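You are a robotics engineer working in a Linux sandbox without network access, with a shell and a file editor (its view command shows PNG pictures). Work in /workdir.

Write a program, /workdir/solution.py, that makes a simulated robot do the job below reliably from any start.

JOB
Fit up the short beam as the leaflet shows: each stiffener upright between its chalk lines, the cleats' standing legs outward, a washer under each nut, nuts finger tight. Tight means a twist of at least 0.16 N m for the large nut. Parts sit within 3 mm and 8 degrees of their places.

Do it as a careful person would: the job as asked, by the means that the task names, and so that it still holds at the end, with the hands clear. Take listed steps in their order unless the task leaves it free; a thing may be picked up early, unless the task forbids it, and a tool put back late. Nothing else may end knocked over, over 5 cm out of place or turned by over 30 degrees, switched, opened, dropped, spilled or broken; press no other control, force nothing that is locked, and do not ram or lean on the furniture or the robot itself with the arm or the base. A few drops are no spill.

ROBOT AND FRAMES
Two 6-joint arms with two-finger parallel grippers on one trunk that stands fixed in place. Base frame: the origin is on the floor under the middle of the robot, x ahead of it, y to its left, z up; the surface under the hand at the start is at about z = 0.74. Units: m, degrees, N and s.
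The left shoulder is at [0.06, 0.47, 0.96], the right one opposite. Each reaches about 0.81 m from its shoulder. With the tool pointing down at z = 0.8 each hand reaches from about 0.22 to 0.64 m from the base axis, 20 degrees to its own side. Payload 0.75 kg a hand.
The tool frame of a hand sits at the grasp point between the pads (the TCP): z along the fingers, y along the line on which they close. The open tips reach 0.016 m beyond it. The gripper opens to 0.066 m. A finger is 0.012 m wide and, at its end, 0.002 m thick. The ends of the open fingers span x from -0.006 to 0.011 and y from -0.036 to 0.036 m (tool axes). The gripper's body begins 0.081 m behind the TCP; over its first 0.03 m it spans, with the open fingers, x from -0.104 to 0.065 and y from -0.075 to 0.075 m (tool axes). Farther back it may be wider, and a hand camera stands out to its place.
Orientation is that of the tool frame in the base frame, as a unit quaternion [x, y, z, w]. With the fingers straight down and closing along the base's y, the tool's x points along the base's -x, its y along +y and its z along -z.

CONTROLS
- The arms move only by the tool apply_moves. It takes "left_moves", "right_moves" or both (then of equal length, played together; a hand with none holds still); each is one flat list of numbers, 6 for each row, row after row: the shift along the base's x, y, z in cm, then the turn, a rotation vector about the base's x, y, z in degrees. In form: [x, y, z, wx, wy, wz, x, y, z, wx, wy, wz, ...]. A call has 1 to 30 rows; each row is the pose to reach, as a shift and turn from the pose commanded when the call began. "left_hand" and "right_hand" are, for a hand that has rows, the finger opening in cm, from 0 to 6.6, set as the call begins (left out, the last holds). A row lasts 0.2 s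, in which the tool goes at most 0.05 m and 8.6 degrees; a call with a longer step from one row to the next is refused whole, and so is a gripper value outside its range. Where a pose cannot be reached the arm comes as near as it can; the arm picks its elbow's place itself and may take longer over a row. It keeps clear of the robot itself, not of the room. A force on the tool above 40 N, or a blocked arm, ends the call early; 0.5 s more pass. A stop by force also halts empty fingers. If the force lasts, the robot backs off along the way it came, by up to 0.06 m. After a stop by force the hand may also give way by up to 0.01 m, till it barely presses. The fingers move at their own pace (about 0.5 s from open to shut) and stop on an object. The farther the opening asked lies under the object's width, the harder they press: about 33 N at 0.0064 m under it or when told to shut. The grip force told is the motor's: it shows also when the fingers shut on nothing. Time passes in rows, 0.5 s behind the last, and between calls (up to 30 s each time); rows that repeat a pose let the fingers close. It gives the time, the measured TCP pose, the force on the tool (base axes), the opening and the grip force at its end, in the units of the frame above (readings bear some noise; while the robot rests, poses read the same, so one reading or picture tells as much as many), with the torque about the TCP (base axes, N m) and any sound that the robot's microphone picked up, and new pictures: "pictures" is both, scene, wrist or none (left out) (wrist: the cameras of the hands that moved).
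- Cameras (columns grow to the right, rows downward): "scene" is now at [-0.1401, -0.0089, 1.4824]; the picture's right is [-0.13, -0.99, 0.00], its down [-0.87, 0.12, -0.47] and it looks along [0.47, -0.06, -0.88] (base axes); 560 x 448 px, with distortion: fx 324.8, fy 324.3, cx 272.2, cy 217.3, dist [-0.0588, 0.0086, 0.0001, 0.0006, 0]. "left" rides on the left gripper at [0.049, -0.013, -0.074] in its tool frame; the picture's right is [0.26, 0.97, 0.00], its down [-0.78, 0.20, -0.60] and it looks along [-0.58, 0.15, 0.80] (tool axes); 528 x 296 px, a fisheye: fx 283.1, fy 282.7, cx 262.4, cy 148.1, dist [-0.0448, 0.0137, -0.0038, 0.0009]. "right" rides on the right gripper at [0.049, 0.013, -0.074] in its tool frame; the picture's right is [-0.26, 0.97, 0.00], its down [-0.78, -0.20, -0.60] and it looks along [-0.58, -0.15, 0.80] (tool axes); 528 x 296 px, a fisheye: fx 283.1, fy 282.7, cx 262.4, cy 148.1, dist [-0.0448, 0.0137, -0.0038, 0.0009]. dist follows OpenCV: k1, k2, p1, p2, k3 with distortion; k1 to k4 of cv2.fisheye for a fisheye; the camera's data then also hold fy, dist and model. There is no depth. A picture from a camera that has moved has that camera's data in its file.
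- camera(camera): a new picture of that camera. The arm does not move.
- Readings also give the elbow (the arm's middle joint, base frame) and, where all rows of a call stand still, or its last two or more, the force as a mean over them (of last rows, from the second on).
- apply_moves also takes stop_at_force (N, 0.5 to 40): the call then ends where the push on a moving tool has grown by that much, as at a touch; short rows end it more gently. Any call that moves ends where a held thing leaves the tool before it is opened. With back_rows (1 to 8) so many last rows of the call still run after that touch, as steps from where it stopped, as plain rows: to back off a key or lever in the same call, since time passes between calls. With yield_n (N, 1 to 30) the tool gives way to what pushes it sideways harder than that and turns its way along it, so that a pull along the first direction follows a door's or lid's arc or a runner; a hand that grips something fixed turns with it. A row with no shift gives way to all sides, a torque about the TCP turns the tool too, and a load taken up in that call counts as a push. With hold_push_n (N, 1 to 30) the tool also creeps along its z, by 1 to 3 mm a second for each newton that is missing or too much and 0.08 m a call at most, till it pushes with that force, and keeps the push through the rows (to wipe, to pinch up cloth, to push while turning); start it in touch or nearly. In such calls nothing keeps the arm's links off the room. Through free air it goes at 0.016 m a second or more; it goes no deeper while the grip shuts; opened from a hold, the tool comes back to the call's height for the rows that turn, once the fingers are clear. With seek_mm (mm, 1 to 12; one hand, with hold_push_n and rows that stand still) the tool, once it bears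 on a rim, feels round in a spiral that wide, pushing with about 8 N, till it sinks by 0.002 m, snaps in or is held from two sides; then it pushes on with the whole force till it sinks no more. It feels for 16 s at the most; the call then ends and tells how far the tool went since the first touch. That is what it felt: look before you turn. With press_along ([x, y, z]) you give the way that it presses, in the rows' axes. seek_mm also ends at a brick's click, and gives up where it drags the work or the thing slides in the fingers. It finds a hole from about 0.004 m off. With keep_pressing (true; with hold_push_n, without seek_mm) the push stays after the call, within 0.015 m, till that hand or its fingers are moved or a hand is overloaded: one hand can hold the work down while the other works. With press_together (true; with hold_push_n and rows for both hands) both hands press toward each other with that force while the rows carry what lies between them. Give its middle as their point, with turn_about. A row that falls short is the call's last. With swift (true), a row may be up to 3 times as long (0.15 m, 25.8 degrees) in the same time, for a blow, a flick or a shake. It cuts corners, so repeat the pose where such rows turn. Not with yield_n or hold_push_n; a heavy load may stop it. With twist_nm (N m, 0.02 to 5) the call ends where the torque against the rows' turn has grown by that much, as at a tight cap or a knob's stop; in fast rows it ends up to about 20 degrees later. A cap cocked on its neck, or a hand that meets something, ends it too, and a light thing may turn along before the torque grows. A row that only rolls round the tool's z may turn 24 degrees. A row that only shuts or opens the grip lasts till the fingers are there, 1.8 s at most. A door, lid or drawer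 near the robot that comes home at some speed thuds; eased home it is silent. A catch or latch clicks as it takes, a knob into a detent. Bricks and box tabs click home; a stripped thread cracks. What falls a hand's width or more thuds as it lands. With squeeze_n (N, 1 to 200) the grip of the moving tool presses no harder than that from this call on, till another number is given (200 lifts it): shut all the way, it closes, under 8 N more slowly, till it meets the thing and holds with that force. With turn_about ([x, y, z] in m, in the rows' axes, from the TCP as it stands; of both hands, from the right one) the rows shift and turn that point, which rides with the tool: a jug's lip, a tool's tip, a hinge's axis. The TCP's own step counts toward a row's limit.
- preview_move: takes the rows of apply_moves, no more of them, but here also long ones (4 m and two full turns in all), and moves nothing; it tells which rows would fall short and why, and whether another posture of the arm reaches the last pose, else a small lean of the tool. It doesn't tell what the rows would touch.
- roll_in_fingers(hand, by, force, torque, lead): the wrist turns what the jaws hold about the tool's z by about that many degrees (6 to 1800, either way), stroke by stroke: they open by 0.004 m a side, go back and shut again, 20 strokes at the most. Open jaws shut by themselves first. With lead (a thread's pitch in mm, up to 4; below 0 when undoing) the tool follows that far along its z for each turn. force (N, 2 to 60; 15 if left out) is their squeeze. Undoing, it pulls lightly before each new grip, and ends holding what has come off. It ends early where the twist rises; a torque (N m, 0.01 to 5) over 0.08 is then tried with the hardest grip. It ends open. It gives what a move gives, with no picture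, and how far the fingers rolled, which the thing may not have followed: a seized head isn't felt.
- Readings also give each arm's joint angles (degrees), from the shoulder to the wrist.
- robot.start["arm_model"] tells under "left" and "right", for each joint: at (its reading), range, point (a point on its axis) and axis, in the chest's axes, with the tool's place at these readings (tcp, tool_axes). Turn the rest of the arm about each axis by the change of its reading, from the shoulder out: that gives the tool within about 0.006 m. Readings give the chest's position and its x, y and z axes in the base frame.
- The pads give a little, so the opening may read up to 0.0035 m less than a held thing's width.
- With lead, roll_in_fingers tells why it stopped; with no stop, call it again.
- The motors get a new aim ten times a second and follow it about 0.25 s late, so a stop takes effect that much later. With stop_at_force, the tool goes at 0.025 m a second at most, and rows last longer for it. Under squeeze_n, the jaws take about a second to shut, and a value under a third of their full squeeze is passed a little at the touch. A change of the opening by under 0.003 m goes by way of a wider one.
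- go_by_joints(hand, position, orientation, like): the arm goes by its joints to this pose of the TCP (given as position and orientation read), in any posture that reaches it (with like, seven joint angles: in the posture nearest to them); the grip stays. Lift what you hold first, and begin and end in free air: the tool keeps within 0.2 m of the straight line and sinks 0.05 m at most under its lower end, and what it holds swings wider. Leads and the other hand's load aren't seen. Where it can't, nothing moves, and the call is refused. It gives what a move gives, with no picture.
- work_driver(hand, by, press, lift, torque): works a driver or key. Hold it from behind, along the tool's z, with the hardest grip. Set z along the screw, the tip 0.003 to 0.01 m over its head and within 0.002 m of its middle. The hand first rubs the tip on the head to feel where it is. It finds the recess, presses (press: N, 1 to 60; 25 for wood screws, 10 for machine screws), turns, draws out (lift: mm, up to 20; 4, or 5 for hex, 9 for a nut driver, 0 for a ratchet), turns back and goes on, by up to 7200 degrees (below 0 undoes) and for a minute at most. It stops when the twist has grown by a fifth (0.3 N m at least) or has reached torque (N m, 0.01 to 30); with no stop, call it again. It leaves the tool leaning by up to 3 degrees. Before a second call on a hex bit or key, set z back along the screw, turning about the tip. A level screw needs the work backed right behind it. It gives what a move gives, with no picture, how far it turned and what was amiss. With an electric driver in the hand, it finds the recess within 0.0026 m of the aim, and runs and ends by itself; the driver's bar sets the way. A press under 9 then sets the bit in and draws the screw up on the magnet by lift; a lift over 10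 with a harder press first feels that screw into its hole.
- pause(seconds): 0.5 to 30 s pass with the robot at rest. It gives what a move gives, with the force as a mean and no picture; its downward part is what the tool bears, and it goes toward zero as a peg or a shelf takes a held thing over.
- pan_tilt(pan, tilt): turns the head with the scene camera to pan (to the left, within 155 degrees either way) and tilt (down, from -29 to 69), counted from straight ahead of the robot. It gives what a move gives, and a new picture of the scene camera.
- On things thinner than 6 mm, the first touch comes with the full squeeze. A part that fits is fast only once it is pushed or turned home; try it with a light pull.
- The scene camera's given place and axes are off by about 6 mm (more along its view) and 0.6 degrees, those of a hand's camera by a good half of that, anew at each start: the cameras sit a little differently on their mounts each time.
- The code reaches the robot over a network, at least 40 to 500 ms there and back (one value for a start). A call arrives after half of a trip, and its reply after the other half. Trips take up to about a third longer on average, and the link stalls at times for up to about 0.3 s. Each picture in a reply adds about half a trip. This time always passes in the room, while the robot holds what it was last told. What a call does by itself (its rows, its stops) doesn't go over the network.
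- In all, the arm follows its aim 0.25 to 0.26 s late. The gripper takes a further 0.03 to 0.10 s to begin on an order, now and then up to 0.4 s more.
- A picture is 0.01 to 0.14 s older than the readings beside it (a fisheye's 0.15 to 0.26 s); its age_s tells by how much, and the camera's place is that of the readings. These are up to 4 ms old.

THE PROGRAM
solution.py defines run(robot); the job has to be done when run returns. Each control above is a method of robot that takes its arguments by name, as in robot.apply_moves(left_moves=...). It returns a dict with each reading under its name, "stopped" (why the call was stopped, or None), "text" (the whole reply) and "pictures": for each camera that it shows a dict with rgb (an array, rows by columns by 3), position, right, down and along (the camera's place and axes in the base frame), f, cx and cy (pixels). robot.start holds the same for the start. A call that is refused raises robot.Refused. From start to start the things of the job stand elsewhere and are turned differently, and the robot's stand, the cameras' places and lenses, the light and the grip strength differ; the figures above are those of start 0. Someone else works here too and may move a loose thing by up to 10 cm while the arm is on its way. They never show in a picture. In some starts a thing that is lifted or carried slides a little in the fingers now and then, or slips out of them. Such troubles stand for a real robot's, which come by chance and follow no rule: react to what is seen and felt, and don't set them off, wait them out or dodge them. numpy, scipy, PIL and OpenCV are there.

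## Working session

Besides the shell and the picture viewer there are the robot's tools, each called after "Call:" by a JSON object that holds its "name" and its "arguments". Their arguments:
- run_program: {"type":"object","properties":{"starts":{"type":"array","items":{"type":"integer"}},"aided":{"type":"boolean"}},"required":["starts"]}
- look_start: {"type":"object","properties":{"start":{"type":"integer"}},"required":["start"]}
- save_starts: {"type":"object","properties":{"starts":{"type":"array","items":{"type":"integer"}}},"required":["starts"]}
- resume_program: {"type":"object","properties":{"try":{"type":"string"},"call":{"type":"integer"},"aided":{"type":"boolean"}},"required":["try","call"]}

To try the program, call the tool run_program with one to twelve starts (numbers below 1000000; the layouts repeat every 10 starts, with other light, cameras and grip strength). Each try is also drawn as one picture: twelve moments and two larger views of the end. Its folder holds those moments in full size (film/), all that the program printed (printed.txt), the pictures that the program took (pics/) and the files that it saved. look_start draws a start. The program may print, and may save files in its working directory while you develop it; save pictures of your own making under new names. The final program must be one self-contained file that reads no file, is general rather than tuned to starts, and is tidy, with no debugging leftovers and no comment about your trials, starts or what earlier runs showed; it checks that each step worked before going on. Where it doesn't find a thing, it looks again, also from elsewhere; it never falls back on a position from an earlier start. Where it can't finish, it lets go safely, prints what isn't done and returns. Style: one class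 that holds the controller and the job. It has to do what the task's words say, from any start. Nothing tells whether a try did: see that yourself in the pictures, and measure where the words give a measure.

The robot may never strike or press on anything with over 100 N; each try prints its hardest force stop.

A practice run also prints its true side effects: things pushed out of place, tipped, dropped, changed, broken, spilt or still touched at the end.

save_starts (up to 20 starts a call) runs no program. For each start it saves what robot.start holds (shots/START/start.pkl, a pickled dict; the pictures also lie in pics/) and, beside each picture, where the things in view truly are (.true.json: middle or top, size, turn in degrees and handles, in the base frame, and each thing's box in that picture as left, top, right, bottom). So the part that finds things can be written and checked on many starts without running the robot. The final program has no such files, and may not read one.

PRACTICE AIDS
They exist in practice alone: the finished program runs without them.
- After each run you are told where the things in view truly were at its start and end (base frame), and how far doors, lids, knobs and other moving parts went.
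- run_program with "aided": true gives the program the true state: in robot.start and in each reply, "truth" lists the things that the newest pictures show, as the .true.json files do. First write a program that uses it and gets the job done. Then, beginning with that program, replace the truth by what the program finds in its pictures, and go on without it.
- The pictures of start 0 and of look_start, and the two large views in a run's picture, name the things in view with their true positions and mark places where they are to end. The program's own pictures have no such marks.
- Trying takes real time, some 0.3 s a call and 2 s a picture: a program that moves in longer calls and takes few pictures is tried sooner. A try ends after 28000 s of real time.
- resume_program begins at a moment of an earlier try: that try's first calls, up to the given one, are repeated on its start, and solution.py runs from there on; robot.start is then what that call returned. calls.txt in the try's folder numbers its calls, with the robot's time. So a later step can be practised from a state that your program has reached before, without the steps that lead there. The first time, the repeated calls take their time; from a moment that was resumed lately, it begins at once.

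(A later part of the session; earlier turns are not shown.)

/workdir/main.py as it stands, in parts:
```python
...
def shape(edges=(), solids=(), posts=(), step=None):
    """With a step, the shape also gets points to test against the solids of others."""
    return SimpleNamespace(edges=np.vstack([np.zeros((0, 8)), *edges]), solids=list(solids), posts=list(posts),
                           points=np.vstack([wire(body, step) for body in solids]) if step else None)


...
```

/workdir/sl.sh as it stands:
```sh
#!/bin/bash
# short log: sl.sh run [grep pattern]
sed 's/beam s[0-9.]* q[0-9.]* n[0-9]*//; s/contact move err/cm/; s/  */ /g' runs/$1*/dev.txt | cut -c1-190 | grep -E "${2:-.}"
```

Call:
{"name": "run_program", "arguments": {"starts": [40,42,43,45,46,47,48,49], "aided": true}}

```text
start 40: the program ran to its end; ended at 1291 s after 522 calls; force stops 0; side effects: none; picture: runs/020_start40/film.png
truly, at the start (base frame, m): stiffener plate middle [0.3, 0.295, 0.762], turned -90.0 degrees; end cleat middle [0.418, 0.22, 0.765], turned -128.0 degrees; stiffener plate middle [0.3, -0.395, 0.762], turned -90.0 degrees; end cleat middle [0.492, -0.298, 0.765], turned 25.0 degrees; thick washer middle [0.27, 0.136, 0.758], turned -90.0 degrees; thick washer middle [0.27, 0.082, 0.758], turned -90.0 degrees; thick washer middle [0.27, 0.028, 0.758], turned -90.0 degrees; thick washer middle [0.27, -0.026, 0.758], turned -90.0 degrees; large nut middle [0.35, -0.04, 0.746], turned -119.0 degrees; large nut middle [0.26, -0.122, 0.746], turned -15.0 degrees; large nut middle [0.374, -0.26, 0.746], turned 1.0 degrees; large nut middle [0.236, -0.258, 0.746], turned 17.0 degrees; beam leaflet middle [0.674, 0.011, 0.873], turned -76.0 degrees
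truly, at the end (base frame, m): stiffener plate middle [0.445, -0.005, 0.814], turned 1.0 degrees; end cleat middle [0.445, 0.112, 0.82], turned 90.0 degrees; stiffener plate middle [0.445, -0.095, 0.814], turned -179.0 degrees; end cleat middle [0.446, -0.213, 0.82], turned -90.0 degrees; thick washer middle [0.417, 0.099, 0.803], turned -48.0 degrees; thick washer middle [0.473, 0.1, 0.803], turned -15.0 degrees; large nut middle [0.473, 0.1, 0.812], turned -98.0 degrees; large nut middle [0.417, 0.1, 0.812], turned -177.0 degrees; large nut middle [0.473, -0.2, 0.812], turned 145.0 degrees; large nut middle [0.417, -0.2, 0.812], turned -150.0 degrees
The beam is fitted up.

start 42: the program ran to its end; ended at 1156 s after 498 calls; force stops 0; side effects: none; picture: runs/020_start42/film.png
truly, at the start (base frame, m): stiffener plate middle [0.35, 0.345, 0.762], turned -90.0 degrees; end cleat middle [0.498, 0.371, 0.765], turned -33.0 degrees; stiffener plate middle [0.35, -0.345, 0.762], turned -90.0 degrees; end cleat middle [0.535, -0.323, 0.765], turned 140.0 degrees; thick washer middle [0.32, 0.186, 0.758], turned -90.0 degrees; thick washer middle [0.32, 0.132, 0.758], turned -90.0 degrees; thick washer middle [0.32, 0.078, 0.758], turned -90.0 degrees; thick washer middle [0.32, 0.024, 0.758], turned -90.0 degrees; large nut middle [0.368, -0.045, 0.746], turned 85.0 degrees; large nut middle [0.292, -0.077, 0.746], turned 35.0 degrees; large nut middle [0.388, -0.178, 0.746], turned 31.0 degrees; large nut middle [0.315, -0.186, 0.746], turned 89.0 degrees; beam leaflet middle [0.752, -0.063, 0.873], turned -98.0 degrees
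truly, at the end (base frame, m): stiffener plate middle [0.495, 0.045, 0.814], turned 0.0 degrees; end cleat middle [0.494, 0.163, 0.82], turned 90.0 degrees; stiffener plate middle [0.495, -0.044, 0.814], turned 180.0 degrees; end cleat middle [0.496, -0.162, 0.82], turned -90.0 degrees; thick washer middle [0.466, 0.15, 0.803], turned -40.0 degrees; thick washer middle [0.523, 0.149, 0.803], turned -22.0 degrees; thick washer middle [0.468, -0.151, 0.803], turned 157.0 degrees; large nut middle [0.523, 0.15, 0.812], turned -173.0 degrees; large nut middle [0.467, 0.15, 0.812], turned -175.0 degrees; large nut middle [0.523, -0.15, 0.812], turned -155.0 degrees; large nut middle [0.467, -0.15, 0.812], turned -154.0 degrees
The beam is fitted up.

start 43: the program ran to its end; ended at 1105 s after 527 calls; force stops 0; side effects: none; picture: runs/020_start43/film.png
truly, at the start (base frame, m): stiffener plate middle [0.3, 0.295, 0.762], turned -90.0 degrees; end cleat middle [0.449, 0.306, 0.765], turned -14.0 degrees; stiffener plate middle [0.3, -0.395, 0.762], turned -90.0 degrees; end cleat middle [0.408, -0.35, 0.765], turned -76.0 degrees; thick washer middle [0.27, 0.136, 0.758], turned -90.0 degrees; thick washer middle [0.27, 0.082, 0.758], turned -90.0 degrees; thick washer middle [0.27, 0.028, 0.758], turned -90.0 degrees; thick washer middle [0.27, -0.026, 0.758], turned -90.0 degrees; large nut middle [0.308, -0.089, 0.746], turned -19.0 degrees; large nut middle [0.267, -0.15, 0.746], turned -5.0 degrees; large nut middle [0.352, -0.259, 0.746], turned 3.0 degrees; large nut middle [0.266, -0.24, 0.746], turned 26.0 degrees; beam leaflet middle [0.665, -0.001, 0.873], turned -89.0 degrees
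truly, at the end (base frame, m): stiffener plate middle [0.445, -0.005, 0.814], turned 0.0 degrees; end cleat middle [0.446, 0.113, 0.82], turned 90.0 degrees; stiffener plate middle [0.445, -0.095, 0.814], turned 180.0 degrees; end cleat middle [0.444, -0.213, 0.82], turned -89.0 degrees; thick washer middle [0.473, 0.099, 0.803], turned -22.0 degrees; thick washer middle [0.417, 0.1, 0.803], turned -21.0 degrees; large nut middle [0.473, 0.1, 0.812], turned 89.0 degrees; large nut middle [0.417, 0.1, 0.812], turned 162.0 degrees; large nut middle [0.473, -0.2, 0.812], turned 148.0 degrees; large nut middle [0.417, -0.2, 0.812], turned -153.0 degrees
The beam is fitted up.

start 45: the program ran to its end; ended at 1286 s after 687 calls; force stops 2, the hardest at 48 N; side effects: none; picture: runs/020_start45/film.png
truly, at the start (base frame, m): stiffener plate middle [0.3, 0.295, 0.762], turned -90.0 degrees; end cleat middle [0.568, 0.253, 0.765], turned -166.0 degrees; stiffener plate middle [0.3, -0.395, 0.762], turned -90.0 degrees; end cleat middle [0.415, -0.321, 0.765], turned 19.0 degrees; thick washer middle [0.27, 0.136, 0.758], turned -90.0 degrees; thick washer middle [0.27, 0.082, 0.758], turned -90.0 degrees; thick washer middle [0.27, 0.028, 0.758], turned -90.0 degrees; thick washer middle [0.27, -0.026, 0.758], turned -90.0 degrees; large nut middle [0.324, -0.02, 0.746], turned 15.0 degrees; large nut middle [0.345, -0.222, 0.746], turned 42.0 degrees; large nut middle [0.219, -0.161, 0.746], turned 24.0 degrees; large nut middle [0.224, -0.222, 0.746], turned 33.0 degrees; beam leaflet middle [0.663, -0.114, 0.873], turned -92.0 degrees
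truly, at the end (base frame, m): stiffener plate middle [0.444, -0.004, 0.814], turned 0.0 degrees; end cleat middle [0.445, 0.114, 0.82], turned 90.0 degrees; stiffener plate middle [0.445, -0.094, 0.814], turned -179.0 degrees; end cleat middle [0.446, -0.214, 0.82], turned -90.0 degrees; thick washer middle [0.473, 0.101, 0.803], turned -34.0 degrees; thick washer middle [0.418, 0.1, 0.803], turned -22.0 degrees; thick washer middle [0.474, -0.2, 0.803], turned 6.0 degrees; thick washer middle [0.418, -0.201, 0.803], turned -154.0 degrees; large nut middle [0.324, -0.02, 0.746], turned 15.0 degrees; large nut middle [0.345, -0.222, 0.746], turned 42.0 degrees; large nut middle [0.219, -0.161, 0.746], turned 24.0 degrees; large nut middle [0.224, -0.222, 0.746], turned 33.0 degrees
Trouble: a nut is not on its stud
Trouble: a nut is not on its stud
Trouble: a nut is not on its stud
Trouble: the right arm's move ended early: stopped in row 4 (right hand): the force on the tool passed its limit at 40 N (the readings are from after the stop); the commanded pose is now the measured one
Trouble: the right arm's move ended early: stopped in row 12 (right hand): the force on the tool passed its limit at 48 N (the readings are from after the stop); the commanded pose is now the measured one
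Not done: 4 x nut

start 46: the program ran to its end; ended at 1001 s after 418 calls; force stops 2, the hardest at 56 N; side effects: none; picture: runs/020_start46/film.png
truly, at the start (base frame, m): stiffener plate middle [0.45, 0.245, 0.762], turned -90.0 degrees; end cleat middle [0.667, 0.215, 0.765], turned -101.0 degrees; stiffener plate middle [0.45, -0.445, 0.762], turned -90.0 degrees; end cleat middle [0.601, -0.422, 0.765], turned -73.0 degrees; thick washer middle [0.42, 0.086, 0.758], turned -90.0 degrees; thick washer middle [0.42, 0.032, 0.758], turned -90.0 degrees; thick washer middle [0.42, -0.022, 0.758], turned -90.0 degrees; thick washer middle [0.42, -0.076, 0.758], turned -90.0 degrees; large nut middle [0.381, -0.146, 0.746], turned -72.0 degrees; large nut middle [0.37, -0.203, 0.746], turned 27.0 degrees; large nut middle [0.436, -0.243, 0.746], turned 1.0 degrees; large nut middle [0.504, -0.333, 0.746], turned 15.0 degrees
truly, at the end (base frame, m): stiffener plate middle [0.595, -0.056, 0.814], turned 180.0 degrees; end cleat middle [0.595, 0.062, 0.82], turned 90.0 degrees; stiffener plate middle [0.596, -0.145, 0.814], turned -180.0 degrees; end cleat middle [0.596, -0.263, 0.82], turned -90.0 degrees; thick washer middle [0.623, 0.051, 0.803], turned -66.0 degrees; thick washer middle [0.567, 0.05, 0.803], turned -74.0 degrees; thick washer middle [0.567, -0.25, 0.803], turned -113.0 degrees; large nut middle [0.623, 0.05, 0.813], turned 78.0 degrees; large nut middle [0.37, -0.203, 0.746], turned 27.0 degrees; large nut middle [0.436, -0.243, 0.746], turned 1.0 degrees; large nut middle [0.504, -0.333, 0.746], turned 15.0 degrees
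Trouble: the fingers missed a nut
Trouble: the fingers missed a nut
Trouble: the fingers missed a nut
Trouble: the fingers missed a nut
Trouble: the fingers missed a nut
Trouble: the fingers missed a nut
Not done: 4 x nut

start 47: the program ran to its end; ended at 1568 s after 691 calls; force stops 0; side effects: none; picture: runs/020_start47/film.png
truly, at the start (base frame, m): stiffener plate middle [0.45, 0.295, 0.762], turned -90.0 degrees; end cleat middle [0.706, 0.299, 0.765], turned 25.0 degrees; stiffener plate middle [0.45, -0.395, 0.762], turned -90.0 degrees; end cleat middle [0.699, -0.393, 0.765], turned 112.0 degrees; thick washer middle [0.42, 0.136, 0.758], turned -90.0 degrees; thick washer middle [0.42, 0.082, 0.758], turned -90.0 degrees; thick washer middle [0.42, 0.028, 0.758], turned -90.0 degrees; thick washer middle [0.42, -0.026, 0.758], turned -90.0 degrees; large nut middle [0.474, -0.004, 0.746], turned 156.0 degrees; large nut middle [0.377, -0.107, 0.746], turned 18.0 degrees; large nut middle [0.503, -0.078, 0.747], turned 44.0 degrees; large nut middle [0.539, -0.298, 0.746], turned 44.0 degrees
truly, at the end (base frame, m): stiffener plate middle [0.595, -0.006, 0.814], turned 180.0 degrees; end cleat middle [0.595, 0.113, 0.82], turned 88.0 degrees; stiffener plate middle [0.595, -0.095, 0.814], turned -180.0 degrees; end cleat middle [0.595, -0.213, 0.82], turned -90.0 degrees; thick washer middle [0.567, 0.101, 0.803], turned -77.0 degrees; thick washer middle [0.623, 0.099, 0.803], turned -98.0 degrees; thick washer middle [0.567, -0.199, 0.803], turned -172.0 degrees; thick washer middle [0.623, -0.2, 0.803], turned -127.0 degrees; large nut middle [0.567, 0.1, 0.812], turned 152.0 degrees; large nut middle [0.567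, -0.2, 0.812], turned 136.0 degrees; large nut middle [0.506, -0.066, 0.746], turned 26.0 degrees; large nut middle [0.623, -0.2, 0.812], turned 33.0 degrees
Trouble: the right arm's move ended early: stopped in row 11 (right hand): the held thing left the tool; the commanded pose is now the measured one
Trouble: no way was found to move a nut
Trouble: no way was found to move a nut
Trouble: no way was found to move a nut
Trouble: no way was found to move a nut
Trouble: no way was found to move a nut
Trouble: no way was found to move a nut
Not done: 1 x nut

start 48: the program ran to its end; ended at 383 s after 114 calls; force stops 0; side effects: none; picture: runs/020_start48/film.png
truly, at the start (base frame, m): stiffener plate middle [0.45, 0.345, 0.762], turned -90.0 degrees; end cleat middle [0.62, 0.324, 0.765], turned -178.0 degrees; stiffener plate middle [0.45, -0.345, 0.762], turned -90.0 degrees; end cleat middle [0.602, -0.367, 0.765], turned -100.0 degrees; thick washer middle [0.42, 0.186, 0.758], turned -90.0 degrees; thick washer middle [0.42, 0.132, 0.758], turned -90.0 degrees; thick washer middle [0.42, 0.078, 0.758], turned -90.0 degrees; thick washer middle [0.42, 0.024, 0.758], turned -90.0 degrees; large nut middle [0.461, -0.12, 0.746], turned 8.0 degrees; large nut middle [0.498, -0.01, 0.746], turned 49.0 degrees; large nut middle [0.469, -0.2, 0.746], turned 37.0 degrees; large nut middle [0.499, -0.276, 0.746], turned 164.0 degrees
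truly, at the end (base frame, m): stiffener plate middle [0.595, 0.045, 0.814], turned 0.0 degrees; end cleat middle [0.594, 0.162, 0.82], turned 90.0 degrees; stiffener plate middle [0.594, -0.045, 0.814], turned -180.0 degrees; end cleat middle [0.588, -0.177, 0.836], turned -91.0 degrees; thick washer middle [0.42, 0.186, 0.758], turned -90.0 degrees; thick washer middle [0.42, 0.132, 0.758], turned -90.0 degrees; thick washer middle [0.42, 0.078, 0.758], turned -90.0 degrees; thick washer middle [0.42, 0.024, 0.758], turned -90.0 degrees; large nut middle [0.461, -0.12, 0.746], turned 8.0 degrees; large nut middle [0.498, -0.01, 0.746], turned 49.0 degrees; large nut middle [0.469, -0.2, 0.746], turned 37.0 degrees; large nut middle [0.499, -0.276, 0.746], turned 164.0 degrees
Trouble: the right arm's move ended early: stopped in row 1 (right hand): the held thing left the tool; the commanded pose is now the measured one
Trouble: no way was found to move a cleat
Trouble: no way was found to move a cleat
Trouble: no way was found to move a cleat
Trouble: no way was found to move a cleat
Trouble: no way was found to move a cleat
Not done: 1 x cleat, 4 x washer, 4 x nut

start 49: the program ran to its end; ended at 1229 s after 558 calls; force stops 0; side effects: none; picture: runs/020_start49/film.png
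truly, at the start (base frame, m): stiffener plate middle [0.35, 0.395, 0.762], turned -90.0 degrees; end cleat middle [0.627, 0.36, 0.765], turned 97.0 degrees; stiffener plate middle [0.35, -0.295, 0.762], turned -90.0 degrees; end cleat middle [0.459, -0.188, 0.765], turned 5.0 degrees; thick washer middle [0.32, 0.236, 0.758], turned -90.0 degrees; thick washer middle [0.32, 0.182, 0.758], turned -90.0 degrees; thick washer middle [0.32, 0.128, 0.758], turned -90.0 degrees; thick washer middle [0.32, 0.074, 0.758], turned -90.0 degrees; large nut middle [0.344, 0.014, 0.746], turned 169.0 degrees; large nut middle [0.381, 0.081, 0.746], turned 11.0 degrees; large nut middle [0.374, -0.167, 0.746], turned 6.0 degrees; large nut middle [0.27, -0.122, 0.746], turned 82.0 degrees
truly, at the end (base frame, m): stiffener plate middle [0.495, 0.095, 0.814], turned 0.0 degrees; end cleat middle [0.495, 0.213, 0.82], turned 90.0 degrees; stiffener plate middle [0.495, 0.005, 0.814], turned 180.0 degrees; end cleat middle [0.494, -0.113, 0.82], turned -89.0 degrees; thick washer middle [0.468, 0.2, 0.803], turned -21.0 degrees; thick washer middle [0.523, 0.201, 0.803], turned -45.0 degrees; thick washer middle [0.468, -0.101, 0.803], turned 107.0 degrees; thick washer middle [0.522, -0.1, 0.803], turned -161.0 degrees; large nut middle [0.467, 0.2, 0.812], turned -45.0 degrees; large nut middle [0.523, 0.2, 0.812], turned 137.0 degrees; large nut middle [0.523, -0.1, 0.812], turned 150.0 degrees; large nut middle [0.467, -0.1, 0.812], turned -142.0 degrees
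Trouble: the stiffener is not on its seat
The beam is fitted up.
```

```bash
cd /workdir; for r in 020_start47 020_start45; do echo $r $(ls -l --time-style=full-iso -tr runs/$r/ov 2>/dev/null| sed -n '2p;$p' | awk '{print $7}' | cut -c1-8); done; ./sl.sh 020_start45 | awk '/PLAN nut/{f=1} f' | cut -c1-170 | head -70
```

```text
020_start47 01:48:06 02:10:36
020_start45 01:48:15 02:10:40
```

```bash
cd /workdir && ./sl.sh 020_start45 | awk '/PLAN nut/{f=1} f{print}' | wc -l;  ./sl.sh 020_start45 'PLAN|PRINT|!|notice|survey|strokes' | cut -c1-170 | head -70
```

```text
0
5/5s survey le[ 668 -128] ra[276 43] wa[276 124] wa[276 70] wa[276 16] wa[276 -38] ho[306 281] st[306 281] ho[ 306 -407] st[ 306 -407] nu[331 -31] nu[ 351 -233] cl[ 421 -
17/69s PLAN stiffener [-145.4 342.6 -9. ] y-90 -> 0 seat left c1.5 t25 h-90>-0 0s
37/112s PLAN stiffener [-144.2 -346.1 -9. ] y-90 -> 1 seat right c1.0 t-0 h90>-0 0s
56/158s PLAN cleat [125. 302.2 -12. ] y-167 -> 0 seat left c3.3 t33 h-77>-180 2s
74/203s PLAN cleat [ -28.7 -272.9 -12. ] y19 -> 1 seat right c0.1 t-0 h109>-0 0s
92/246s PLAN washer [-175. 185.3 4. ] y-90 -> 0 seat left c0.5 t0 h-50>-0 1s
110/286s PLAN washer [-175. 131.3 4. ] y-90 -> 1 seat left c0.4 t-10 h-70>-0 1s
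127/321s PLAN washer [-175.1 77.3 4. ] y-90 -> 2 seat right c0.3 t0 h70>-0 1s
147/366s PLAN washer [-175.1 23.3 4. ] y-90 -> 3 seat right c0.4 t-10 h70>6 1s
163/402s survey le[ 661 -112] ra[268 57] ho[299 294] ho[ 299 -392] nu[324 -17] nu[ 345 -219] nu[ 222 -220]
164/409s notice nut [('nut', '[-225. -112.2 -11.7] y21')]
165/414s notice nut [('nut', '[-220.9 -172. -11.8] y-29')]
166/419s notice nut [('nut', '[-225. -112.1 -11.7] y21')]
167/424s notice nut [('nut', '[-221.1 -171.8 -11.8] y-29')]
168/428s notice nut [('nut', '[-225.8 -111.4 -11.7] y-31')]
169/433s notice nut []
170/438s notice nut []
172/452s notice nut []
173/457s notice nut []
174/461s notice nut []
176/468s notice nut []
177/473s notice nut [('nut', '[-226.4 -112. -11.7] y-31')]
178/479s notice nut []
179/484s notice nut []
179/484s strokes right t0 [-127.4 -127.4 197.6 197.6] op0.036 0s
PRINT Trouble: a nut is not on its stud
198/531s notice nut []
198/531s strokes right t0 [-127.4 -127.4 197.6 197.6] op0.036 0s
PRINT Trouble: a nut is not on its stud
355/775s notice nut []
355/775s strokes right t0 [-127.4 -127.4 197.6 197.6] op0.036 0s
PRINT Trouble: a nut is not on its stud
575/1100s notice nut []
575/1100s strokes right t0 [-127.4 -127.4 197.6 197.6] op0.036 0s
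 !627 stopped in row 4 (right hand): the force on the tool passed its limit at 40 N (the readings are from after the
PRINT Trouble: the right arm's move ended early: stopped in row 4 (right hand): the force on the tool passed its limit at 40 N (the readings are from after the stop); the
627/1187s strokes right t-10 [-130.4 -130.4 200.6 200.6] op0.036 0s
 !684 stopped in row 12 (right hand): the force on the tool passed its limit at 48 N (the readings are from after th
PRINT Trouble: the right arm's move ended early: stopped in row 12 (right hand): the force on the tool passed its limit at 48 N (the readings are from after the stop); th
PRINT Not done: 4 x nut
```

```bash
cd /workdir && ./sl.sh 020_start45 | awk '/^163\//{f=1} f{print}' | cut -c1-170 | head -50; ./sl.sh 020_start45 ' nut ' | sed -n '12,22p' | cut -c1-150; ls runs/020_start45/ov | sed -n '/^016[3-9]/p;/^017/p;/^018/p' | tr '\n' ' '
```

```text
163/402s survey le[ 661 -112] ra[268 57] ho[299 294] ho[ 299 -392] nu[324 -17] nu[ 345 -219] nu[ 222 -220]
164/409s see False s0.78 q0.43 n38 [-221.9 -172.7 -11.8] y-20 moved [0. 0. 0.] true [0.224, -0.222] z0.74 y33 t0
164/409s notice nut [('nut', '[-225. -112.2 -11.7] y21')]
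165/414s see False s0.65 q0.41 n38 [-225. -112.2 -11.7] y21 moved [0. 0. 0.] true [0.219, -0.161] z0.74 y24 t0
165/414s notice nut [('nut', '[-220.9 -172. -11.8] y-29')]
166/419s see False s0.86 q0.46 n38 [-220.9 -172. -11.8] y-29 moved [0. 0. 0.] true [0.224, -0.222] z0.74 y33 t0
166/419s notice nut [('nut', '[-225. -112.1 -11.7] y21')]
167/424s see False s0.84 q0.47 n38 [-225. -112.1 -11.7] y21 moved [0. 0. 0.] true [0.219, -0.161] z0.74 y24 t0
167/424s notice nut [('nut', '[-221.1 -171.8 -11.8] y-29')]
168/428s see False s0.60 q0.41 n30 [ -28. -150. 65.5] y-0 moved [0. 0. 0.] true [0.345, -0.222] z0.74 y42 t0
168/428s see False s0.61 q0.43 n31 [ -28. -150. 59.5] y-0 moved [0. 0. 0.] true [0.345, -0.222] z0.74 y42 t0
168/428s see False s0.61 q0.46 n31 [ -28. -150. 53.5] y-0 moved [0. 0. 0.] true [0.345, -0.222] z0.74 y42 t0
168/428s notice nut [('nut', '[-225.8 -111.4 -11.7] y-31')]
169/433s see False s0.81 q0.44 n38 [-225.8 -111.4 -11.7] y-31 moved [0. 0. 0.] true [0.219, -0.161] z0.74 y24 t0
169/433s notice nut []
170/438s see False s0.62 q0.46 n23 [ 28. -150. 65.5] y0 moved [0. 0. 0.] true [0.345, -0.222] z0.74 y42 t0
170/438s see False s0.59 q0.47 n33 [ 28. -150. 59.5] y0 moved [0. 0. 0.] true [0.345, -0.222] z0.74 y42 t0
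170/438s see False s0.59 q0.47 n33 [ 28. -150. 53.5] y0 moved [0. 0. 0.] true [0.345, -0.222] z0.74 y42 t0
170/438s see False s0.58 q0.33 n23 [ -28. -150. 65.5] y0 moved [0. 0. 0.] true [0.345, -0.222] z0.74 y42 t0
170/438s see False s0.62 q0.42 n28 [ -28. -150. 59.5] y0 moved [0. 0. 0.] true [0.345, -0.222] z0.74 y42 t0
170/438s see False s0.70 q0.45 n26 [ -28. -150. 53.5] y0 moved [0. 0. 0.] true [0.345, -0.222] z0.74 y42 t0
170/438s notice nut []
172/452s notice nut []
173/457s notice nut []
174/461s notice nut []
176/468s notice nut []
177/473s see False s0.59 q0.41 n43 [ 28. -150. 65.5] y0 moved [0. 0. 0.] true [0.345, -0.222] z0.74 y42 t0
177/473s see False s0.58 q0.41 n42 [ 28. -150. 59.5] y0 moved [0. 0. 0.] true [0.345, -0.222] z0.74 y42 t0
177/473s see False s0.58 q0.44 n38 [ 28. -150. 53.5] y0 moved [0. 0. 0.] true [0.345, -0.222] z0.74 y42 t0
177/473s see False s0.67 q0.44 n38 [ -28. -150. 65.5] y0 moved [0. 0. 0.] true [0.345, -0.222] z0.74 y42 t0
177/473s see True s0.72 q0.48 n45 [ -31.7 -152.4 53.9] y22 moved [-3.7 -2.4 -5.7] true [0.345, -0.222] z0.74 y42 t0
177/473s see False s0.65 q0.49 n39 [ -28. -150. 53.5] y0 moved [0. 0. 0.] true [0.345, -0.222] z0.74 y42 t0
177/473s notice nut [('nut', '[-226.4 -112. -11.7] y-31')]
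178/479s see False s0.80 q0.44 n38 [-226.4 -112. -11.7] y-31 moved [0. 0. 0.] true [0.219, -0.161] z0.74 y24 t0
178/479s notice nut []
179/484s see False s0.59 q0.42 n26 [ 28. 150. 65.5] y0 moved [0. 0. 0.] true [0.324, -0.02] z0.74 y15 t0
179/484s see True s0.70 q0.51 n26 [ 28.6 146.8 53.9] y20 moved [ 0.7 -3.2 -5.6] true [0.324, -0.02] z0.74 y15 t0
179/484s see False s0.65 q0.42 n27 [ 28. 150. 53.5] y0 moved [0. 0. 0.] true [0.324, -0.02] z0.74 y15 t0
179/484s see False s0.51 q0.34 n29 [-28. 150. 65.5] y0 moved [0. 0. 0.] true [0.324, -0.02] z0.74 y15 t0
179/484s see False s0.61 q0.40 n30 [-28. 150. 59.5] y0 moved [0. 0. 0.] true [0.324, -0.02] z0.74 y15 t0
179/484s see False s0.57 q0.43 n26 [-28. 150. 53.5] y0 moved [0. 0. 0.] true [0.324, -0.02] z0.74 y15 t0
179/484s see True s0.71 q0.50 n28 [ 26. -147.7 49.2] y-8 moved [ -1.9 2.3 -16.3] true [0.345, -0.222] z0.74 y42 t0
179/484s see True s0.73 q0.49 n29 [ 26. -147.7 49.3] y-9 moved [ -2. 2.3 -10.2] true [0.345, -0.222] z0.74 y42 t0
179/484s see True s0.72 q0.48 n28 [ 26.1 -147.7 49.2] y-8 moved [-1.9 2.3 -4.3] true [0.345, -0.222] z0.74 y42 t0
179/484s notice nut []
179/484s strokes right t0 [-127.4 -127.4 197.6 197.6] op0.036 0s
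181/497s nut False z-4.3 d[ 0. 0. -0.1] 0 z0.74 y42 t0 | 
182/499s nut True z-9.0 d[ 1.9 -2.6 -4.7] 8 z0.74 y42 t0 | 
196/521s nut False z-9.1 d[ 0. 0. -0.] 0 z0.74 y42 t0 | T 8>0:5w27 7>0:7w27 7>0:11w27 5>0:20w27 3>0:22w27 3>0:29w27
197/524s nut False z-9.1 d[0.1 0. 0. ] 0 z0.74 y42 t0 | 
177/473s notice nut [('nut', '[-226.4 -112. -11.7] y-31')]
178/479s notice nut []
179/484s notice nut []
181/497s nut False z-4.3 d[ 0. 0. -0.1] 0 z0.74 y42 t0 | 
182/499s nut True z-9.0 d[ 1.9 -2.6 -4.7] 8 z0.74 y42 t0 | 
196/521s nut False z-9.1 d[ 0. 0. -0.] 0 z0.74 y42 t0 | T 8>0:5w27 7>0:7w27 7>0:11w27 5>0:20w27 3>0:22w27 3>0:29w27
197/524s nut False z-9.1 d[0.1 0. 0. ] 0 z0.74 y42 t0 | 
PRINT Trouble: a nut is not on its stud
198/531s notice nut []
201/547s nut False z7.2 d[ 0. 0. -0.] -0 z0.74 y42 t0 | 
202/549s nut True z-7.3 d[ 2.8 0.5 -14.5] -1 z0.74 y42 t0 | 
0163_notice_nut.jpg 0164_notice_nut.jpg 0164_see.jpg 0165_notice_nut.jpg 0165_see.jpg 0166_notice_nut.jpg 0166_see.jpg 0167_notice_nut.jpg 0167_see.jpg 0168_notice_nut.jpg 0168_see.jpg 0169_notice_nut.jpg 0169_see.jpg 0170_notice_nut.jpg 0170_see.jpg 0172_notice_nut.jpg 0173_notice_nut.jpg 0174_notice_nut.jpg 0176_notice_nut.jpg 0177_notice_nut.jpg 0177_see.jpg 0178_notice_nut.jpg 0178_see.jpg 0179_notice_nut.jpg 0179_see.jpg 0181_nut.jpg 0182_nut.jpg 
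```

```bash
cd /workdir && cat pv.py lk.py t18.py; python3 - <<'E'
import cv2,numpy as np
d='runs/020_start45/ov/'
ims=[cv2.imread(d+n) for n in ('0163_notice_nut.jpg','0164_see.jpg','0167_see.jpg','0179_see.jpg')]
ims=[cv2.resize(i,(792,444)) if i.shape[0]!=444 else i for i in ims]
cv2.imwrite('v/a.png',np.vstack([np.hstack(ims[:2]),np.hstack(ims[2:])]))
E
```

```text
import sys,cv2,numpy as np
from rec import loadlog
# pv.py run calls... -> v/a.png
L=loadlog('runs/'+sys.argv[1]+'/log.pkl'); ims=[]
for n in map(int,sys.argv[2:]):
    for k,p in L[n][2]['pictures'].items():
        im=p['rgb'][:,:,::-1].copy(); im=cv2.resize(im,None,fx=1.2,fy=1.2,interpolation=cv2.INTER_CUBIC); cv2.putText(im,f"{n} {k}",(5,20),0,0.6,(0,255,255),2); ims.append(im)
h=max(i.shape[0] for i in ims); w=max(i.shape[1] for i in ims)
ims=[cv2.copyMakeBorder(i,0,h-i.shape[0],0,w-i.shape[1],0) for i in ims]; ims+=[ims[0]*0]*(len(ims)%2)
cv2.imwrite('v/a.png',np.vstack([np.hstack(ims[i:i+2]) for i in range(0,len(ims),2)]))
import pickle
from main import *
from rec import loadlog
from dev import show,mont
np.set_printoptions(precision=1,suppress=True,linewidth=220)
def looks(run,off=0,what=None):
    L=loadlog(run+'/log.pkl'); f=open(run+'/looks.pkl','rb'); out=[]
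    while True:
        try: d=SimpleNamespace(**pickle.load(f))
        except EOFError: return out
        if what and d.what not in what: continue
        r=L[d.n-off][2]
        if not r['pictures']: continue
        d.cam,raw=list(r['pictures'].items())[0]; d.pic=picture(raw); d.pic.pose=d.pose; d.reply=r
        d.pic.free=np.unpackbits(d.free)[:d.pic.free.size].reshape(d.pic.free.shape); out.append(d)
from lk import *
import main,glob
class F(BeamFitter):
    def __init__(s,d): s.things=d.things; s.beam=d.beam; s.arms={}; s.last=None
    def convincing(s,pic,kind,fit): s.last=fit; return super().convincing(pic,kind,fit)
import copy
res={}
for run,off in (('013_start30',0),('013_start36',0),('016_start36',0),('016_start37',0),('009_start33',0)):
    try: Ls=looks('runs/'+run,off,('see',))
    except Exception as e: print(run,e); continue
    for d in Ls:
        part=min([t for t in d.things if t.kind==d.kind],key=lambda t:apart(t.pose,d.guess))
        out=[]
        for sh in ((0,0),(0.03,0.0),(0,0.04),(-0.035,-0.035),(0,-0.06)):
            f=F(copy.deepcopy(SimpleNamespace(things=d.things,beam=d.beam))); p=min([t for t in f.things if t.kind==d.kind],key=lambda t:apart(t.pose,d.guess))
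            p.pose=shifted(d.guess,(*sh,0)); r=f.sight_part(d.pic,p,0.02)
            good=f.last and apart(f.last.pose,part.pose)<0.003
            out.append(f"{'*' if good else ' '}{f.last.share:.2f}/{f.last.quality:.2f}/{f.last.size:3.0f}" if f.last else '      -       ')
        if d.kind in('stiffener','cleat') or 1: print(run[-7:],d.n,d.kind[:3],'H' if part.holder else ' ',*out,flush=True)
```

View /workdir/v/a.png

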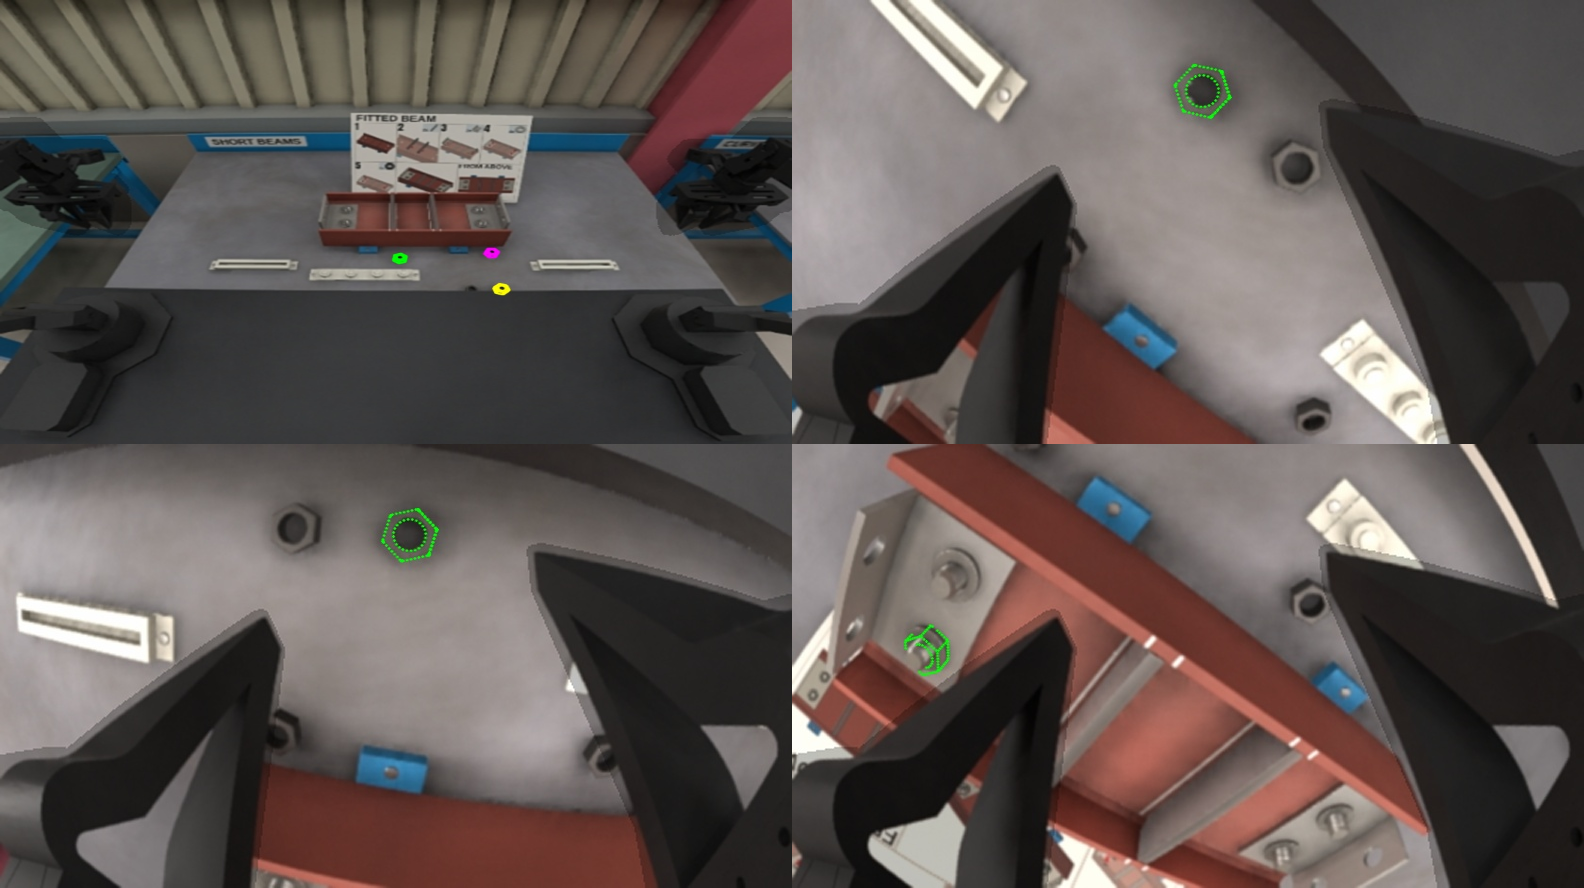

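```bash
cd /workdir && ./sl.sh 020_start46 | awk '/PLAN nut/{f=1} f{print}' | cut -c1-150 | sed -n '1,12p'; echo ...;  ./sl.sh 020_start46 | tail -24 | cut -c1-170; echo; ./sl.sh 020_start48 | awk '/PLAN cleat/{n++} n>=2{print}' | cut -c1-170 | head -50
```

```text
211/502s PLAN nut [-215.5 -43.4 -12. ] y0 -> 0 seat left c3.4 t43 h-90>1 3s
213/516s see True s0.92 q0.79 n55 [-213.1 -46.3 -12.8] y-11 moved [ 2.4 -2.8 -0.8] beam nofit true [0.381, -0.146] z0.74 y-72 t0
213/516s PLAN nut [-213.1 -46.3 -12.8] y-11 -> 0 seat left c3.3 t43 h-41>1 3s
214/524s see True s0.99 q0.85 n70 [-211.5 -47.3 -12.7] y-12 moved [ 1.6 -1. 0.1] true [0.381, -0.146] z0.74 y-72 t0
219/531s grasp w 0.0231 32.5 off [0.2 0.1 0. ]
220/536s held [3.9 0.2 3.4] [-0.3 0.7 0.1] at [ 27.3 152.9 85.3] y-89 lean1.3 true [0.621, 0.052] z0.837 y-29 t2
221/538s held [-0.1 -0. -0.3] [-0. -0.9 0.1] at [ 28.4 151.5 71.8] y-89 lean0.7 true [0.622, 0.051] z0.824 y-29 t1
223/541s cm [0.9 0.6 3.9] F [-5.3, 3.2, 6.8] [ 29.2 150.5 65.3] y-89
226/545s strokes left t43 [-13.6 2.4 4.4 20.4] op0.032 2s
228/552s nut True z12.4 d[0.1 0.1 0.6] -0 z0.817 y-39 t0 | 10>9:-7w23
242/579s nut True z12.1 d[-0. -0. 0.1] -0 z0.817 y-104 t0 | 34>47:41w27 34>30:50w24
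253/602s nut True z11.4 d[-0.2 0.3 0. ] -0 z0.816 y136 t0 | 34>57:47w25 34>59:48w25
...
PRINT Trouble: the fingers missed a nut
326/760s strokes left t43 [-13.6 2.4 4.4 20.4] op0.032 3s
328/769s nut True z6.9 d[ 0.1 0.2 -0.2] -28 z0.812 y49 t0 | 
PRINT Trouble: the fingers missed a nut
333/780s strokes left t43 [-13.6 2.4 4.4 20.4] op0.032 2s
335/788s nut True z6.8 d[ 0.1 -0. -0.1] -13 z0.812 y36 t0 | 
345/811s nut True z6.4 d[-0.2 -0.1 0. ] -3 z0.811 y-45 t0 | 34>29:50w25 34>48:38w24
353/831s nut True z5.8 d[0.1 0. 0. ] -0 z0.811 y-164 t0 | 34>44:40w25 34>56:34w24
PRINT Trouble: the fingers missed a nut
359/844s strokes left t43 [-13.6 2.4 4.4 20.4] op0.032 3s
361/852s nut True z5.2 d[ 0.1 0.1 -0.2] -27 z0.81 y109 t0 | 34>58:33w24
367/870s nut True z4.7 d[ 0. -0.1 0. ] 1 z0.81 y18 t0 | 34>32:41w24 34>41:44w24
PRINT Trouble: the fingers missed a nut
371/875s strokes left t43 [-13.6 2.4 4.4 20.4] op0.032 2s
373/883s nut True z4.5 d[ 0.1 0.2 -0.3] 26 z0.81 y-16 t0 | 
379/901s nut True z4.1 d[-0.3 -0.2 0.2] -2 z0.809 y-104 t0 | 34>32:35w24 34>57:51w25
386/921s nut True z3.3 d[ 0.2 0.1 -0.2] -0 z0.808 y137 t0 | 34>59:49w25 34>45:43w25
392/939s nut True z2.7 d[ 0.1 -0. 0.1] -0 z0.808 y16 t0 | 34>46:50w25 34>57:43w25
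398/956s nut True z2.1 d[-0.1 0. 0. ] 0 z0.807 y-104 t0 | 34>46:32w24 34>42:38w24
405/976s nut True z1.6 d[-0.1 -0.1 0.2] -0 z0.806 y137 t0 | 34>42:30w24 34>58:44w25
 !413 stopped in row 1 (left hand): the force on the tool passed its limit at 56 N (the readings are from after the 
PRINT Trouble: the fingers missed a nut
PRINT Not done: 4 x nut
418/1001s END {'stiffener': 0, 'cleat': 0, 'washer': 0, 'nut': 4}

61/181s PLAN cleat [ 24.9 324.8 -12. ] y-178 -> 0 drag left c2.1 t0 h-88>-88 1s
62/185s see True s0.94 q0.81 n198 [ 25.8 325.3 -11.8] y-178 moved [0.8 0.5 0.3] true [0.62, 0.324] z0.74 y-178 t0
66/192s grasp w 0.0055 33.0 off [-0.1 0.4 -0.3]
67/196s cm [ 2.8 -2.3 0.5] F [3.9, -2.3, 0.7] [-75.8 382. -12. ] y-179
70/201s PLAN cleat [-75.8 382. -12. ] y-179 -> 0 seat left c0.4 t20 h91>0 0s
72/210s see True s0.94 q0.84 n149 [-77.3 381.6 -12.5] y-179 moved [-1.5 -0.4 -0.5] beam nofit true [0.517, 0.382] z0.74 y-179 t0
73/212s see True s0.93 q0.77 n165 [-77.2 381.8 -12.6] y-179 moved [ 0.1 0.2 -0.1] beam nofit true [0.517, 0.382] z0.74 y-179 t0
76/217s grasp w 0.0057 32.7 off [ 0.5 -1.5 0. ]
77/224s held [ 0.4 -0. -0.5] [ 0. -0.2 0.1] at [ 0.7 162. 100.8] y90 lean0.5 true [0.595, 0.162] z0.852 y90 t0
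78/226s held [ 0. 0. -0.] [-0.1 -0.1 0.1] beam nofit at [ 0.8 163.4 74.8] y90 lean0.3 true [0.595, 0.163] z0.826 y90 t0
83/234s cm [-0.1 -0.6 1.8] F [1.7, 0.0, -3.0] [ -0.1 161.9 60.2] y90
84/235s cm [-0.1 -0.6 1.3] F [1.2, 0.1, -3.6] [ -0.2 161.9 48.7] y90
85/237s cm [ 0.3 -0.6 1.2] F [-0.5, -0.8, -1.1] [ 0.3 161.8 43.8] y90
88/242s seated True [ -1.3 162. 44. ] y90 lean0.0 true [0.594, 0.162] z0.795 y90 t0
88/242s PLAN cleat [ 10.8 -371.7 -12. ] y-100 -> 1 seat right c1.5 t33 h-10>0 0s
90/251s see True s0.91 q0.60 n139 [ 7.9 -367.5 -11.7] y-100 moved [-2.8 4.1 0.3] beam nofit true [0.602, -0.367] z0.74 y-100 t0
91/254s see True s0.86 q0.56 n167 [ 7.6 -366.8 -11.3] y-100 moved [-0.3 0.7 0.4] beam nofit true [0.602, -0.367] z0.74 y-100 t0
94/259s grasp w 0.0056 32.8 off [ 1. -0. 0.3]
95/264s held [0. 0. 0.] [0. 0. 0.] same at [ 1.9 -160.7 107.7] y-90 lean1.2 true [0.588, -0.177] z0.795 y-91 t31
 !96 stopped in row 1 (right hand): the held thing left the tool; the commanded pose is now the measured one
PRINT Trouble: the right arm's move ended early: stopped in row 1 (right hand): the held thing left the tool; the commanded pose is now the measured one
101/273s see False s0.62 q0.46 n185 [ -0. -162.5 43.5] y-90 moved [0. 0. 0.] true [0.588, -0.177] z0.795 y-91 t31
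101/273s notice cleat [('cleat', '[ 53.5 -176.6 -9.9] y-91')]
102/286s see True s0.74 q0.61 n78 [ 60.6 -158.3 -10.2] y-91 moved [ 7.1 18.3 -0.3] true [0.588, -0.177] z0.795 y-91 t31
103/289s see False s0.35 q0.30 n72 [ 60.6 -158.3 -10.2] y-91 moved [0. 0. 0.] true [0.588, -0.177] z0.795 y-91 t31
103/289s notice cleat [('cleat', '[ 385.3 -547.6 -3. ] y11')]
PRINT Trouble: no way was found to move a cleat
PRINT Trouble: no way was found to move a cleat
104/299s see False s0.61 q0.50 n165 [ -0. -162.5 43.5] y-90 moved [0. 0. 0.] true [0.588, -0.177] z0.795 y-91 t31
104/299s notice cleat [('cleat', '[ 66. -178. -9.3] y-91')]
105/312s see True s0.70 q0.58 n84 [ 76.9 -160.5 -9.9] y-91 moved [10.9 17.5 -0.5] true [0.588, -0.177] z0.795 y-91 t31
106/315s see False s0.32 q0.23 n60 [ 76.9 -160.5 -9.9] y-91 moved [0. 0. 0.] true [0.588, -0.177] z0.795 y-91 t31
106/315s notice cleat [('cleat', '[ 389.9 -551. -4.3] y-62')]
PRINT Trouble: no way was found to move a cleat
PRINT Trouble: no way was found to move a cleat
107/324s see False s0.59 q0.43 n160 [ -0. -162.5 43.5] y-90 moved [0. 0. 0.] true [0.588, -0.177] z0.795 y-91 t31
107/324s notice cleat [('cleat', '[ 23.1 -176.2 -10.3] y-91')]
108/337s see False s0.62 q0.57 n128 [ 23.1 -176.2 -10.3] y-91 moved [0. 0. 0.] true [0.588, -0.177] z0.795 y-91 t31
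108/337s notice cleat []
110/350s survey le[857 13] ra[414 108] wa[414 189] wa[414 135] wa[414 81] wa[414 27] ho[ 445 -344] ho[445 340] nu[ 454 -119] nu[ 461 -200] nu[ 492 -277] nu[495 -11] cl[97
111/362s see True s0.71 q0.56 n172 [ -1.4 -160.7 59.7] y-91 moved [-1.4 1.8 16.2] true [0.588, -0.177] z0.795 y-91 t31
111/362s seated False [ -1.4 -160.7 59.7] y-91 lean21.5 true [0.588, -0.177] z0.795 y-91 t31
111/362s notice cleat []
112/374s see True s0.98 q0.85 n213 [ -7. -165. 63.] y-91 moved [-5.6 -4.3 3.4] true [0.588, -0.177] z0.795 y-91 t31
113/378s see True s0.96 q0.82 n221 [ -7.1 -165.1 63.3] y-91 moved [-0.1 -0. 0.2] true [0.588, -0.177] z0.795 y-91 t31
PRINT Trouble: no way was found to move a cleat
PRINT Not done: 1 x cleat, 4 x washer, 4 x nut
114/383s END {'stiffener': 0, 'cleat': 1, 'washer': 4, 'nut': 4}
```

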